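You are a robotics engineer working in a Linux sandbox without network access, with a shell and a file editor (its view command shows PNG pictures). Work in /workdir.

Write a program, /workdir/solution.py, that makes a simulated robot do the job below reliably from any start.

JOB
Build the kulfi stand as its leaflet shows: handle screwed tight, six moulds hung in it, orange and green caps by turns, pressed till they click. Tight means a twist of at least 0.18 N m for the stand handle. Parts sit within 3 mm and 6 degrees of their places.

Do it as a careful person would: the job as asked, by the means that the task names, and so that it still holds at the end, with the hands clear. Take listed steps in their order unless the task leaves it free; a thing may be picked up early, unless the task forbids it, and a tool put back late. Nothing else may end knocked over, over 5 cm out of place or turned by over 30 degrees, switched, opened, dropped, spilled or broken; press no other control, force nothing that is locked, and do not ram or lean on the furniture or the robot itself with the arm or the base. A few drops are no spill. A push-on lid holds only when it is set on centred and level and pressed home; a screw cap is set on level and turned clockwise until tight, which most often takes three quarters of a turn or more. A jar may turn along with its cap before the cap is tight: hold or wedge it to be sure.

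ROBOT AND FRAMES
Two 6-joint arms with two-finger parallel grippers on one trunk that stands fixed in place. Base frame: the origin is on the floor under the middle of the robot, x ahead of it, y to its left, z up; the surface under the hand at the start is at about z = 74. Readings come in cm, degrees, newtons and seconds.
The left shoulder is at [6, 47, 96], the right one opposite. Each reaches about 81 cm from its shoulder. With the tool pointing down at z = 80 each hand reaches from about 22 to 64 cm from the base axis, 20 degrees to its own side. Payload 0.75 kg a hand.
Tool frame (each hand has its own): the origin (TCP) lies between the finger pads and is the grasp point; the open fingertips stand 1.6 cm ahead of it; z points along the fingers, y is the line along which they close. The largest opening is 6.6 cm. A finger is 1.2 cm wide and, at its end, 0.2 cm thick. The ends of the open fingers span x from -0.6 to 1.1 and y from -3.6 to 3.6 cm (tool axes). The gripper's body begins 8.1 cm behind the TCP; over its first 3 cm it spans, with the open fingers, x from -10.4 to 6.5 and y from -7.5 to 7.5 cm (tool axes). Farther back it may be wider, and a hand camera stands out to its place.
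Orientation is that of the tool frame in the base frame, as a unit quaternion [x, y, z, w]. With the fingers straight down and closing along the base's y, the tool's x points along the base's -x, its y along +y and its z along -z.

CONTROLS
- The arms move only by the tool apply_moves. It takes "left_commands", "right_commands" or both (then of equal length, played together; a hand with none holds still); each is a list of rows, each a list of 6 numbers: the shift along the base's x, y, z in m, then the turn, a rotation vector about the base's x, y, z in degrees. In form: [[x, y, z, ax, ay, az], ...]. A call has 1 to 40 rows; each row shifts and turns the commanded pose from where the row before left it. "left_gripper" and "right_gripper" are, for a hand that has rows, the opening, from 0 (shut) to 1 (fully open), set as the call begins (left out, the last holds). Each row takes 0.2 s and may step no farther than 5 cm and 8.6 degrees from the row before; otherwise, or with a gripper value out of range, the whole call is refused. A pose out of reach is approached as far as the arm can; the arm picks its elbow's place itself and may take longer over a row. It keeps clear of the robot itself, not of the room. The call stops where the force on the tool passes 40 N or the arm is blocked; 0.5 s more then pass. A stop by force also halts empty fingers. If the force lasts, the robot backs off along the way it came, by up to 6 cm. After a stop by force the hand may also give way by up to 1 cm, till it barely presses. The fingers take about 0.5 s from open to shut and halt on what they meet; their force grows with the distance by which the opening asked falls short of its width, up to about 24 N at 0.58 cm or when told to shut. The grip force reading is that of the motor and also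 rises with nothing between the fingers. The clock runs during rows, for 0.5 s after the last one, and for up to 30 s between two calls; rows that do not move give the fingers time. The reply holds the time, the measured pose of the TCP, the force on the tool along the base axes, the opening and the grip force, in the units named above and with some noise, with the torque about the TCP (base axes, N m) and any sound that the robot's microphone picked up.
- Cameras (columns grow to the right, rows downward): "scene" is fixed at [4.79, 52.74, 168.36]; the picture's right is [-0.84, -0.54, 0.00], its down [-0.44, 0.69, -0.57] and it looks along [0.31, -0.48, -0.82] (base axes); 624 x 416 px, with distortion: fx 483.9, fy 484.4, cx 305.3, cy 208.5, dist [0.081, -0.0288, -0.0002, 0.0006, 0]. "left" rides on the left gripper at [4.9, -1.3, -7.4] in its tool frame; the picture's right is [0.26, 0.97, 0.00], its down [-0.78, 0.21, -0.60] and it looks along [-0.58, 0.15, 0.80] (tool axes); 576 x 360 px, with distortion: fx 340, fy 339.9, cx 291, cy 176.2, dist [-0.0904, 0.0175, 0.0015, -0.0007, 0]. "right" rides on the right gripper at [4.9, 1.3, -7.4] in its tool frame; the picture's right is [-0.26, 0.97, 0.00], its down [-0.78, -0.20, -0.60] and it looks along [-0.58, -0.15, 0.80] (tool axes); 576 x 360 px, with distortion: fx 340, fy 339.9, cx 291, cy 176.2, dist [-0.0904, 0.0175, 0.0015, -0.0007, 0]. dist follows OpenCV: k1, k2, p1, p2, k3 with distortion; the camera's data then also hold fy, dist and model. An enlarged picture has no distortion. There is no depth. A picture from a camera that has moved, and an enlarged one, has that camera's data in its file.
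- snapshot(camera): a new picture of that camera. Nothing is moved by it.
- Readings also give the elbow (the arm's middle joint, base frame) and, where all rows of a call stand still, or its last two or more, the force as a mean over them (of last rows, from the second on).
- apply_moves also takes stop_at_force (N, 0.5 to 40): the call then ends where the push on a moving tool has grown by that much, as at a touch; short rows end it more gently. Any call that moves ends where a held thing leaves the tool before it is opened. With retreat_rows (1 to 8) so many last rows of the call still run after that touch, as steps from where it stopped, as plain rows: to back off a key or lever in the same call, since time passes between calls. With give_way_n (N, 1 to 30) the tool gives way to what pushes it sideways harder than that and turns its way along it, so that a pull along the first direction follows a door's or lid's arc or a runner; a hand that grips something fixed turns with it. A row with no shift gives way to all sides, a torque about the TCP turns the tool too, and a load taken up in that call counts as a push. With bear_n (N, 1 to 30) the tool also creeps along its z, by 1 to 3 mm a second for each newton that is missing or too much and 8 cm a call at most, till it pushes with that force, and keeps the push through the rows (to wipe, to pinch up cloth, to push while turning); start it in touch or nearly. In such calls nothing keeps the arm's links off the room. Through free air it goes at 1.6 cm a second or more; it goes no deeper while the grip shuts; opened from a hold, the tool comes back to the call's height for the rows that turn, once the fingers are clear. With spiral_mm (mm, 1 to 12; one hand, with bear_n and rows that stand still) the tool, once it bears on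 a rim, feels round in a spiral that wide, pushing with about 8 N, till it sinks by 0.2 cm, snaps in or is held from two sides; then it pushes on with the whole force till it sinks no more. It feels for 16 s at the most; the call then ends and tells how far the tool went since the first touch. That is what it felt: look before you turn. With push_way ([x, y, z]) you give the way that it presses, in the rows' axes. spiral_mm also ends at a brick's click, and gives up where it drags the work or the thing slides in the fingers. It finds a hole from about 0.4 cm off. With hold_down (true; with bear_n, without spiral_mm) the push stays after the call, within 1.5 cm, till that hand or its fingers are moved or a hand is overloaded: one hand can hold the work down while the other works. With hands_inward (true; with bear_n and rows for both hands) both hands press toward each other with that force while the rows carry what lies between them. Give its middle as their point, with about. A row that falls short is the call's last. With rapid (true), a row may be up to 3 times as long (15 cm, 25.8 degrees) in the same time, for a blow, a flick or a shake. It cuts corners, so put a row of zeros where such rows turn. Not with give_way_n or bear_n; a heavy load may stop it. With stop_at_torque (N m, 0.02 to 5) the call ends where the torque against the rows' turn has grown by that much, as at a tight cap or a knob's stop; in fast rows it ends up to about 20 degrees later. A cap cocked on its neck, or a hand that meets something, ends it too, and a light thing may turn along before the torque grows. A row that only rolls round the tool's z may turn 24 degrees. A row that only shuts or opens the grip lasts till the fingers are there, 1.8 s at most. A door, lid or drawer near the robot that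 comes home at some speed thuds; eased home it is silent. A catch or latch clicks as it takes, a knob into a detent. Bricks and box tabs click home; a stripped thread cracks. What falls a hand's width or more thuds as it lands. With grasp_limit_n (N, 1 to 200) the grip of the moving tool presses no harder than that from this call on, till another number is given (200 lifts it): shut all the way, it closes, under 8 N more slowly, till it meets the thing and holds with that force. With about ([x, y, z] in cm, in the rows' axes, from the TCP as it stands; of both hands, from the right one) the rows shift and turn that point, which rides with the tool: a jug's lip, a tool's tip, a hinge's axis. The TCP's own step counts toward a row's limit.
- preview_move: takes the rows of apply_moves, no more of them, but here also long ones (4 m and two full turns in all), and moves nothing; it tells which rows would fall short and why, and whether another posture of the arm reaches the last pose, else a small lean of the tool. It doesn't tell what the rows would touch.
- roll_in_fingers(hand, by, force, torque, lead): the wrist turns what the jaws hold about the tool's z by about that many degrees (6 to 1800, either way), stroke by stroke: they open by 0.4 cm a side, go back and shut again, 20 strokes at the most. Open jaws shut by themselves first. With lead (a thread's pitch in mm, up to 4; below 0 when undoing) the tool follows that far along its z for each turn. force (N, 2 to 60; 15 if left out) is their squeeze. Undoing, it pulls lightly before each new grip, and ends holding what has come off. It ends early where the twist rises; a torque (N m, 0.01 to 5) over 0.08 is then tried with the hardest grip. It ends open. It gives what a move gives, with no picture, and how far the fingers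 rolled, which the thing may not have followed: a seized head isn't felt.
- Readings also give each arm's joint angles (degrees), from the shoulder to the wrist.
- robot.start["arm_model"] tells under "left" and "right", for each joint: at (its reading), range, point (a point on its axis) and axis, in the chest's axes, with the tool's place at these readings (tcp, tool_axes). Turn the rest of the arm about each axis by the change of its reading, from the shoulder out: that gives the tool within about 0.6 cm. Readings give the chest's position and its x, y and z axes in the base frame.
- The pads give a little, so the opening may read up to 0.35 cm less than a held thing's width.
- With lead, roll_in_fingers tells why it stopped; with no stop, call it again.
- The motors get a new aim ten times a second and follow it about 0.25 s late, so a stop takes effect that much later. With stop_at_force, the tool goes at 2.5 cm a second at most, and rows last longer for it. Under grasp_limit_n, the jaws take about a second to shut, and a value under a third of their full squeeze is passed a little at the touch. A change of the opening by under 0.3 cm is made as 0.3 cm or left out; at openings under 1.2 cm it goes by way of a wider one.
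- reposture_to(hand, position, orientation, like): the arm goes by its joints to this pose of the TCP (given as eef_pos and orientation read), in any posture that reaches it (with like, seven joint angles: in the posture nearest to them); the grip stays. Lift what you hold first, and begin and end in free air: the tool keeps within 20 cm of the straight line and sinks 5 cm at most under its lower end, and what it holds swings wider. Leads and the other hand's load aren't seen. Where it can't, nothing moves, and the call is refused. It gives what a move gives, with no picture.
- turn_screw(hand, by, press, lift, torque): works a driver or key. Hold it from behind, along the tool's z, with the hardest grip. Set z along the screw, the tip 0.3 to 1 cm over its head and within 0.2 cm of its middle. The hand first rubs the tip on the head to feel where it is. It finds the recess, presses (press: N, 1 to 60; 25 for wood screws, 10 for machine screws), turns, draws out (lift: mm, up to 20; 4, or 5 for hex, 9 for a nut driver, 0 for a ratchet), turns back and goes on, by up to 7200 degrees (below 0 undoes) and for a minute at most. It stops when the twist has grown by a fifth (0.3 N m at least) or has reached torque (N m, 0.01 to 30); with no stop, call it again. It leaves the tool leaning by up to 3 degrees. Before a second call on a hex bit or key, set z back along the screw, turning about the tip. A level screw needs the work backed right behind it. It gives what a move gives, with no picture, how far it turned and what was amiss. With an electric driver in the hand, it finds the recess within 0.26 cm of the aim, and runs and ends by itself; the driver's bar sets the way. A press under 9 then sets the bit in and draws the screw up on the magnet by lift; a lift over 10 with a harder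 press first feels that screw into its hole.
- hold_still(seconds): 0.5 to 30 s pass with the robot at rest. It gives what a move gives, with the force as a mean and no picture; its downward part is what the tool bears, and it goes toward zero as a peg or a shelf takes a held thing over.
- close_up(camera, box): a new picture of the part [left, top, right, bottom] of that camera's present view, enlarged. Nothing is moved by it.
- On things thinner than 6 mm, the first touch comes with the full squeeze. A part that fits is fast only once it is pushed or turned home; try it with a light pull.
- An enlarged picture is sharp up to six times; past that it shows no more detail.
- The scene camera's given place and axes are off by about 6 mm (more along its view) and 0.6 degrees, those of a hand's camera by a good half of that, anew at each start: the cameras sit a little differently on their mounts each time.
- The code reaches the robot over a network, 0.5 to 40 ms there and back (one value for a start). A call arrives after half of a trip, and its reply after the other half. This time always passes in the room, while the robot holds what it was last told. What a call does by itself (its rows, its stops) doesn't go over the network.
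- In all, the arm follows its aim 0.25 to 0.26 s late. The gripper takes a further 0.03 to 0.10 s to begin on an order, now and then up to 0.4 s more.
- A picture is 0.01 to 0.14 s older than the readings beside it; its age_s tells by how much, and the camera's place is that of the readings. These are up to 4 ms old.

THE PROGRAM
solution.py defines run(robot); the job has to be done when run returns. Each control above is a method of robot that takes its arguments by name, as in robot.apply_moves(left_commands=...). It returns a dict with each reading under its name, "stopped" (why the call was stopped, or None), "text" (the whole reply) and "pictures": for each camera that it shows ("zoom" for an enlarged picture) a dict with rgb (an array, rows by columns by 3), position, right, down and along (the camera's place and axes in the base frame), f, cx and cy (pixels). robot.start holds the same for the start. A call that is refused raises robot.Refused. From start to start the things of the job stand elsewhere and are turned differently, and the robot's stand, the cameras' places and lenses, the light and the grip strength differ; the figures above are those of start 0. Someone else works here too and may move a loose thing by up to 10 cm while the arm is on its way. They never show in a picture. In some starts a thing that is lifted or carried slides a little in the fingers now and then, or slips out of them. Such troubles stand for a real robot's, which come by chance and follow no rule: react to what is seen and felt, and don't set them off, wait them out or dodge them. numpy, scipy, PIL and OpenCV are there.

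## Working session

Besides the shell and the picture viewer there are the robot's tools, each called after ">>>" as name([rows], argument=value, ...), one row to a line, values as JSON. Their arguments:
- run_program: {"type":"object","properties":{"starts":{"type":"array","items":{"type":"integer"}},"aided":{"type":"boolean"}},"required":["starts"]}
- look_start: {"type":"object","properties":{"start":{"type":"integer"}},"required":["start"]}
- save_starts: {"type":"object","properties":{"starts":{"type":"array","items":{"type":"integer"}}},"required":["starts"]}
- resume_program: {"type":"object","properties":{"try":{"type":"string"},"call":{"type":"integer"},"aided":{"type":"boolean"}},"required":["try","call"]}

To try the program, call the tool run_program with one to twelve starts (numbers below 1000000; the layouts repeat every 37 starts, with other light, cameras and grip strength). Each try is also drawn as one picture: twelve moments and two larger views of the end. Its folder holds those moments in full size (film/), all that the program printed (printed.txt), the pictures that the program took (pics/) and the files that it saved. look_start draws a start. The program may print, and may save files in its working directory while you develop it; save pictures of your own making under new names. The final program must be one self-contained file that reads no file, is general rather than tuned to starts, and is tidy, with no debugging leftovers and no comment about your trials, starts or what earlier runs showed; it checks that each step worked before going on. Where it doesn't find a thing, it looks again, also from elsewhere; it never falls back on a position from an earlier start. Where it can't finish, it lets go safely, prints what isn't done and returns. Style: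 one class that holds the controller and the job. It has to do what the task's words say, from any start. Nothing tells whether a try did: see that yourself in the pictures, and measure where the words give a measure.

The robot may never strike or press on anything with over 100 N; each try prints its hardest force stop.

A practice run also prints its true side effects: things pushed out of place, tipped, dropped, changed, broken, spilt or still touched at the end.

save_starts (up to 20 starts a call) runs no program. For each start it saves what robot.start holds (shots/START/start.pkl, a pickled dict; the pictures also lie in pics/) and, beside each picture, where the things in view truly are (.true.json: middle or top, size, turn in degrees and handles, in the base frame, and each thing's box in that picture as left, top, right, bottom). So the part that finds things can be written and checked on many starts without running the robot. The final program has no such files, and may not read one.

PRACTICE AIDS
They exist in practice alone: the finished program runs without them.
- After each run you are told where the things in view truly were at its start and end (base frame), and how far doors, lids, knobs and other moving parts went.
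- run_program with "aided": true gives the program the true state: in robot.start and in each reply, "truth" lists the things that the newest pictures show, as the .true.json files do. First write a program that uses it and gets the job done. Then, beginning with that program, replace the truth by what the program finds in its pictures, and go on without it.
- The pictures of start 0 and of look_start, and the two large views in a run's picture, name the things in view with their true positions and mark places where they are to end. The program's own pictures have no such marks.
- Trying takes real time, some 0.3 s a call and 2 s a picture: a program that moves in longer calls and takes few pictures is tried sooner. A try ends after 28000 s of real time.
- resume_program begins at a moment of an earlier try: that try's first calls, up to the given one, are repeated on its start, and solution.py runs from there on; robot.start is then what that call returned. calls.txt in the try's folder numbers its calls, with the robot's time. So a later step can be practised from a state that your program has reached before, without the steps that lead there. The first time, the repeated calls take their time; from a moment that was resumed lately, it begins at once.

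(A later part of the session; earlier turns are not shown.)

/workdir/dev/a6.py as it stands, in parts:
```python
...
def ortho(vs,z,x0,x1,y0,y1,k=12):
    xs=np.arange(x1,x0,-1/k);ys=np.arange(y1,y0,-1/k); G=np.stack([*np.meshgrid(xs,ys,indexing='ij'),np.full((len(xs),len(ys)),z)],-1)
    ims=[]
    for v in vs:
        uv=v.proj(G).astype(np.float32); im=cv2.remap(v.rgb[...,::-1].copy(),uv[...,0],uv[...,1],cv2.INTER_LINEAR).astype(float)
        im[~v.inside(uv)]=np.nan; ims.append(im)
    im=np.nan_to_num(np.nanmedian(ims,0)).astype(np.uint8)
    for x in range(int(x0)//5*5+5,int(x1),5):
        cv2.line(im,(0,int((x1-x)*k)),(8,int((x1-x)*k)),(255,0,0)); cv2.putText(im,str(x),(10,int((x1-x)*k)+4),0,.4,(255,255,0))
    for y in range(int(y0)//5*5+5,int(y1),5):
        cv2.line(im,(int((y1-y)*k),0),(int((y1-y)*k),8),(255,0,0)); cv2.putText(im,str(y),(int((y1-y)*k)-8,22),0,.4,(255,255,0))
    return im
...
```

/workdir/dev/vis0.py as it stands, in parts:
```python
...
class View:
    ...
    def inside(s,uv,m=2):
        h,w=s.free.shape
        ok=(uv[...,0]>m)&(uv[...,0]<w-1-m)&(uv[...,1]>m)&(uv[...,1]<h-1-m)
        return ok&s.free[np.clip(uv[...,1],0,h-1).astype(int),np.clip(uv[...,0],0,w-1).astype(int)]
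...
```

View /workdir/tmp/a.png

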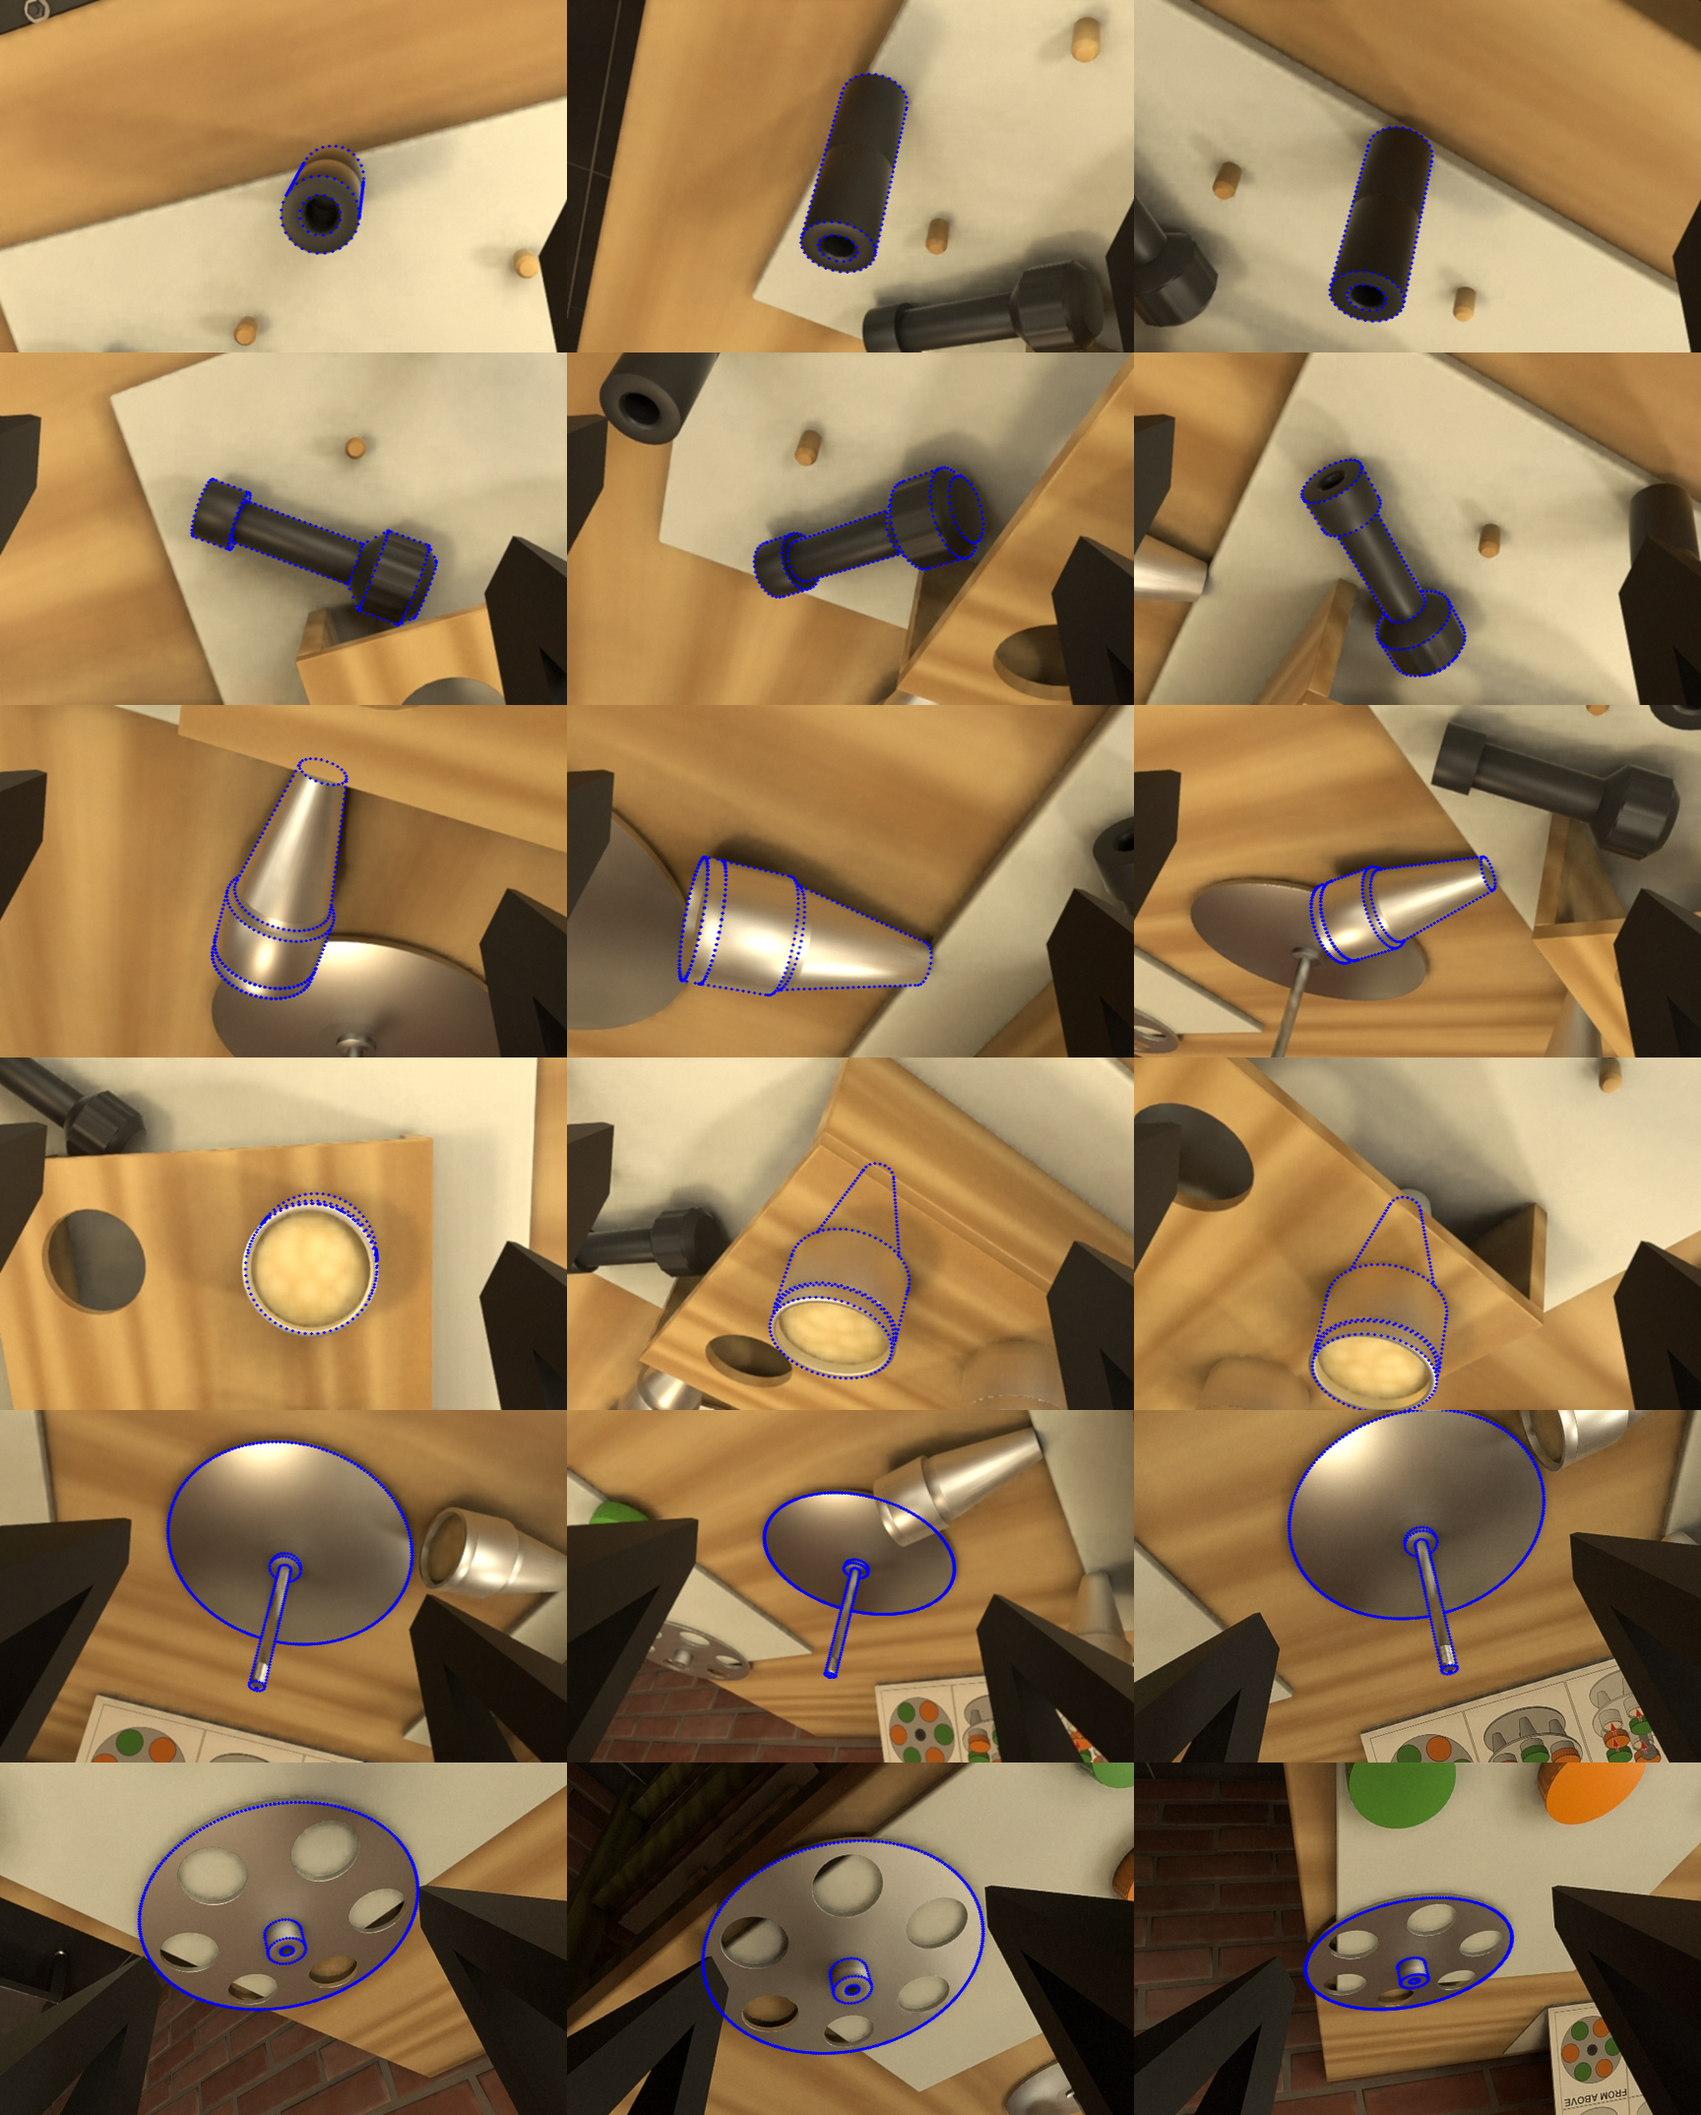

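```bash
cd /workdir; python3 - <<'E'
s=open('dev/a6.py').read()
s=s.replace(""".astype(float)
        im[~v.inside(uv)]=np.nan; ims.append(im)
    im=np.nan_to_num(np.nanmedian(ims,0)).astype(np.uint8)""","""
        m=v.inside(uv); im[~m]=255; ims.append(im); n=n+m
    ims=np.sort(np.array(ims),0); im=np.take_along_axis(ims,(n//2)[None,...,None].clip(0,len(ims)-1),0)[0].copy()""").replace("    ims=[]\n","    ims=[];n=0\n")
open('dev/a6.py','w').write(s)
E
rm tmp/a.png; python3 dev/a6.py; echo rc $?
```

```text
[{'name': 'mould board', 'centre': [53.3, 30.1, 77.4], 'size': [25.0, 34.0, 6.8], 'yaw': -92.0, 'tilt': 0, 'foot_top_z': [74.0, 80.8]}]
holes 6.183669056017269 1.8688394246899038 53.40212808861852 [ 61.5  -32.46  74.84]
rc 0
```

```bash
cd /workdir && ls -la . dev runs tmp | head -120
```

```text
.:
total 44
drwxr-xr-x  8 agent agent 4096 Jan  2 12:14 .
drwxr-xr-x 22 root  root  4096 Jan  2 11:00 ..
drwxr-xr-x  2 agent agent 4096 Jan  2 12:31 dev
drwxr-xr-x  2 agent agent 4096 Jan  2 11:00 pics
drwxr-xr-x  9 agent agent 4096 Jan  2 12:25 runs
drwxr-xr-x 39 agent agent 4096 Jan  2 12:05 shots
-rw-r--r--  1 agent agent 6411 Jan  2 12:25 solution.py
drwxr-xr-x  3 agent agent 4096 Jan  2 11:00 start0
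drwxr-xr-x  2 agent agent 4096 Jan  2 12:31 tmp

dev:
total 80
drwxr-xr-x 2 agent agent 4096 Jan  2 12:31 .
drwxr-xr-x 8 agent agent 4096 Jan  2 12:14 ..
-rw-r--r-- 1 agent agent  613 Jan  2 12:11 a0.py
-rw-r--r-- 1 agent agent 2770 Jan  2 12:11 a1.py
-rw-r--r-- 1 agent agent 2170 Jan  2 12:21 a2.py
-rw-r--r-- 1 agent agent 2157 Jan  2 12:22 a3.py
-rw-r--r-- 1 agent agent 1343 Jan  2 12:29 a4.py
-rw-r--r-- 1 agent agent 3909 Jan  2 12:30 a5.py
-rw-r--r-- 1 agent agent 2402 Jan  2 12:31 a6.py
-rw-r--r-- 1 agent agent 5214 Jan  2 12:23 ba0.py
-rw-r--r-- 1 agent agent 1303 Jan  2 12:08 e1.py
-rw-r--r-- 1 agent agent 1943 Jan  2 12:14 e2.py
-rw-r--r-- 1 agent agent 3033 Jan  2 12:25 e3.py
-rw-r--r-- 1 agent agent 1357 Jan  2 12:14 kin0.py
-rw-r--r-- 1 agent agent  616 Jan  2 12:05 mont.py
-rw-r--r-- 1 agent agent  282 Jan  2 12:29 show.py
-rw-r--r-- 1 agent agent 4994 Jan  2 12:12 vis0.py
-rw-r--r-- 1 agent agent 2021 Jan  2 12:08 xbase.py

runs:
total 36
drwxr-xr-x 9 agent agent 4096 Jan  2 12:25 .
drwxr-xr-x 8 agent agent 4096 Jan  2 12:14 ..
drwxr-xr-x 4 agent agent 4096 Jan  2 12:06 003_start0
drwxr-xr-x 4 agent agent 4096 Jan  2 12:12 004_start0
drwxr-xr-x 4 agent agent 4096 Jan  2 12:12 004_start2
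drwxr-xr-x 4 agent agent 4096 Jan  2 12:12 004_start4
drwxr-xr-x 4 agent agent 4096 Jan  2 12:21 005_start0
drwxr-xr-x 4 agent agent 4096 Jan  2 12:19 005_start10
drwxr-xr-x 4 agent agent 4096 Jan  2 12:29 006_start2

tmp:
total 1976
drwxr-xr-x 2 agent agent    4096 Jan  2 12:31 .
drwxr-xr-x 8 agent agent    4096 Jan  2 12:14 ..
-rw-r--r-- 1 agent agent 1969644 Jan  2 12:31 a.png
-rw-r--r-- 1 agent agent   42822 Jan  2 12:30 cal6.pkl
```

```bash
cd /workdir && cat dev/kin0.py dev/xbase.py dev/e3.py
```

```text
def Rz(a):
    c,s=np.cos(np.radians(a)),np.sin(np.radians(a)); return np.array([[c,-s,0],[s,c,0],[0,0,1]])
def Ry(a):
    c,s=np.cos(np.radians(a)),np.sin(np.radians(a)); return np.array([[c,0,s],[0,1,0],[-s,0,c]])
IDX=[0,1,3,4,5,6]
LO=np.array([-175,-104,2,-175,-105,-175.]);HI=np.array([175,70,178,175,126,175.])
class Arm:
    def __init__(s,h):
        s.s=-1 if h=='left' else 1; s.sh=np.array([6,-47.*s.s,96]); s.L=(np.hypot(30,6),30,20); s.o=np.degrees(np.arctan2(6,30))
    def fk(s,q,full=False):
        A=Rz(s.s*q[0]); e=s.sh+A@Ry(q[1]+s.o)[:,2]*s.L[0]; B=A@Ry(q[1]+q[2]); w=e+B[:,2]*s.L[1]
        R=B@Rz(s.s*q[3])@Ry(q[4])@Rz(s.s*q[5])
        if full: return w+R[:,2]*s.L[2],R,e,w
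        return w+R[:,2]*s.L[2],R
    def ik(s,p,R):
        w=p-R[:,2]*s.L[2]-s.sh; az=np.degrees(np.arctan2(w[1],w[0])); d=np.linalg.norm(w); a,b=s.L[:2]
        if d>a+b-0.01: return []
        el=np.degrees(np.arccos(w[2]/d)); u=el-np.degrees(np.arccos((a*a+d*d-b*b)/(2*a*d))); f=el+np.degrees(np.arccos((b*b+d*d-a*a)/(2*b*d)))
        M=(Rz(az)@Ry(f)).T@R; out=[]
        for g in(1,-1):
            q=np.array([s.s*az,u-s.o,f-u+s.o,s.s*np.degrees(np.arctan2(g*M[1,2],g*M[0,2])),g*np.degrees(np.arccos(np.clip(M[2,2],-1,1))),s.s*np.degrees(np.arctan2(g*M[2,1],-g*M[2,0]))])
            if (q>LO+3).all() and (q<HI-3).all(): out.append(q)
        return out
import numpy as np, pickle, time
from scipy.spatial.transform import Rotation as Rot
np.set_printoptions(precision=2,suppress=True,linewidth=200)
def unit(v):
    v=np.asarray(v,float); return v/np.linalg.norm(v)
def rv(v): return Rot.from_rotvec(v,degrees=True).as_matrix()
def vr(R): return Rot.from_matrix(R).as_rotvec(degrees=True)
DOWN=np.diag([-1.,1,-1])
def ori(az,tilt,roll=0):
    "tool leaning outwards along azimuth az by tilt"
    return rv([0,0,az])@rv([0,-tilt,0])@DOWN@rv([0,0,roll])
class X:
    def __init__(s,robot):
        s.r=robot; s.last=robot.start; s.log=[]
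        s.cmd={h:s.pose(h) for h in('left','right')}
    def pose(s,h):
        return np.array(s.last[h+'_eef_pos']),Rot.from_quat(s.last[h+'_orientation']).as_matrix()
    def rows(s,h,p,R,step=3.,ang=6.):
        p0,R0=s.cmd[h]; d=np.array(p)-p0; w=vr(R@R0.T)
        n=max(1,int(np.ceil(max(np.linalg.norm(d)/step,np.linalg.norm(w)/ang))))
        return [list(d/n/100)+list(w/n)]*n
    def go(s,h,p,R=None,grip=None,still=1,step=3.,ang=6.,**kw):
        if R is None: R=s.cmd[h][1]
        rows=s.rows(h,p,R,step,ang)+[[0]*6]*still
        if grip is not None: kw[h+'_gripper']=grip
        for i in range(0,len(rows),40):
            s.last=s.r.apply_moves(**{h+'_commands':rows[i:i+40]},**kw)
            if s.last['stopped']: print('stopped',s.last['stopped']); break
        s.cmd[h]=(np.array(p,float),R)
        return s.last
    def err(s,h):
        p,R=s.pose(h); return p-s.cmd[h][0], vr(R@s.cmd[h][1].T)
    def snap(s,c,box=None,tag=''):
        r=s.r.snapshot(camera=c) if box is None else s.r.close_up(camera=c,box=box)
        pic=r['pictures'][c if box is None else 'zoom']
        s.log.append(dict(tag=tag,cam=c,pic=pic,read={k:v for k,v in s.last.items() if k not in('pictures',)},truth=r.get('truth'),cmd=dict(s.cmd)))
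        return pic
    def save(s): pickle.dump(dict(log=s.log,start=s.r.start),open('log.pkl','wb'))
    def things(s,name):
        return [t for t in s.r.start['truth'] if name in t['name']]
def look_q(arm,h,target,dist,az,el,roll,up=0.3):
    "camera looks at target from direction az, el (el from vertical)"
    s=arm.s; c=np.array([4.9,1.3*s,-7.4]); ray=unit(unit([-0.58,-0.15*s,0.80])+up*np.array([0.78,0.2*s,0.6]))
    R0=DOWN; d0=R0@ray; A=Rot.align_vectors([[0,0,-1]],[d0])[0].as_matrix()
    R=Rz(az)@Ry(-el)@Rz(roll)@A@R0
    p=np.array(target)-R@ray*dist-R@c
    return p,R
def run(robot):
    x=X(robot); arms={h:Arm(h) for h in('left','right')}
    def Q(h): return np.array(x.last[h+'_joint angles'])[IDX]
    def rep(h,p,R,low=86):
        S=arms[h].ik(np.array(p,float),R); S=[q for q in S if q[4]>15]
        pts=np.array([p+R@[a,b,c] for a in(-11,7) for b in(-8,8) for c in(-8,-20)]+[p+2*R[:,2]])
        if not S or pts[:,2].min()<low: print('skip',p); return False
        q=min(S,key=lambda a:abs(a-Q(h)).sum()); t=x.last['time_s']
        try: x.last=robot.reposture_to(hand=h,position=list(p),orientation=list(Rot.from_matrix(R).as_quat()),like=list(np.insert(q,2,0)))
        except robot.Refused as e: print('refused',e); return False
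        x.cmd[h]=(np.array(p,float),R); print(h,q.round(),Q(h)-q,x.last['stopped'],round(x.last['time_s']-t,1),[l for l in x.last['text'].split('\n') if l.split(':')[0] not in robot.start and 'allow' not in l])
        x.last=robot.hold_still(seconds=0.5); return True
    rep('right',[30,-45,108],ori(0,0))
    foot=np.array(x.things('foot')[0]['centre'])
    for h,c in(('left',[50,22,76]),('right',[52,-18,76])):
        s=arms[h].s
        for az,el,roll,dist in((0,25,0,50),(-30,30,40,48),(30,30,-40,48),(0,45,0,42),(30,15,30,42),(-30,15,-40,42),(0,30,70,45),(0,30,-70,45)):
            if rep(h,*look_q(arms[h],h,c,dist,az+s*25,el,roll)): x.snap(h,tag='cal')
        if h=='left':
            for g in(0,0.33,0.67,1):
                x.go(h,x.cmd[h][0],grip=g,still=4); x.snap(h,tag='finger')
            T=x.things('sleeve')+x.things('handle')+[t for t in x.things('mould') if t['tilt']>45][:1]+[t for t in x.things('mould') if t['tilt']<45][:1]+x.things('foot')
        else: T=x.things('foot')+x.things('disc')+x.things('cap')[:1]
        for t in T:
            for az,el,roll in((0,10,0),(-50,45,0),(50,45,0),(0,60,0)):
                c=np.array(t['centre']); az+=np.degrees(np.arctan2(c[1]+47*s,c[0]-6))
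                if rep(h,*look_q(arms[h],h,c,27 if el<50 else 36,az,el,roll,0.15)):
                    x.snap(h,tag=t['name']); r=340*max(t['size'])/2/27+25
                    x.snap(h,box=[int(291-r*1.6),int(max(0,126-r)),int(291+r*1.6),int(126+r)],tag=t['name'])
        if h=='left': rep(h,[30,50,108],ori(0,0))
    rep('right',[30,-25,108],ori(30,0))
    for roll,g in((0,1),(90,1),(90,0),(45,1),(170,1)):
        rep('left',[36,18,104],ori(-45,0,0)@Rz(roll)); x.go('left',x.cmd['left'][0],grip=g,still=4)
        if roll==0: rep('right',*look_q(arms['right'],'right',[36,18,110],42,75,85,0,0.1))
        x.snap('right',tag='grip'); x.snap('right',box=[130,10,450,210],tag='grip');x.snap('scene',tag='grip')
    x.save()
    print('\n'*3000)
```

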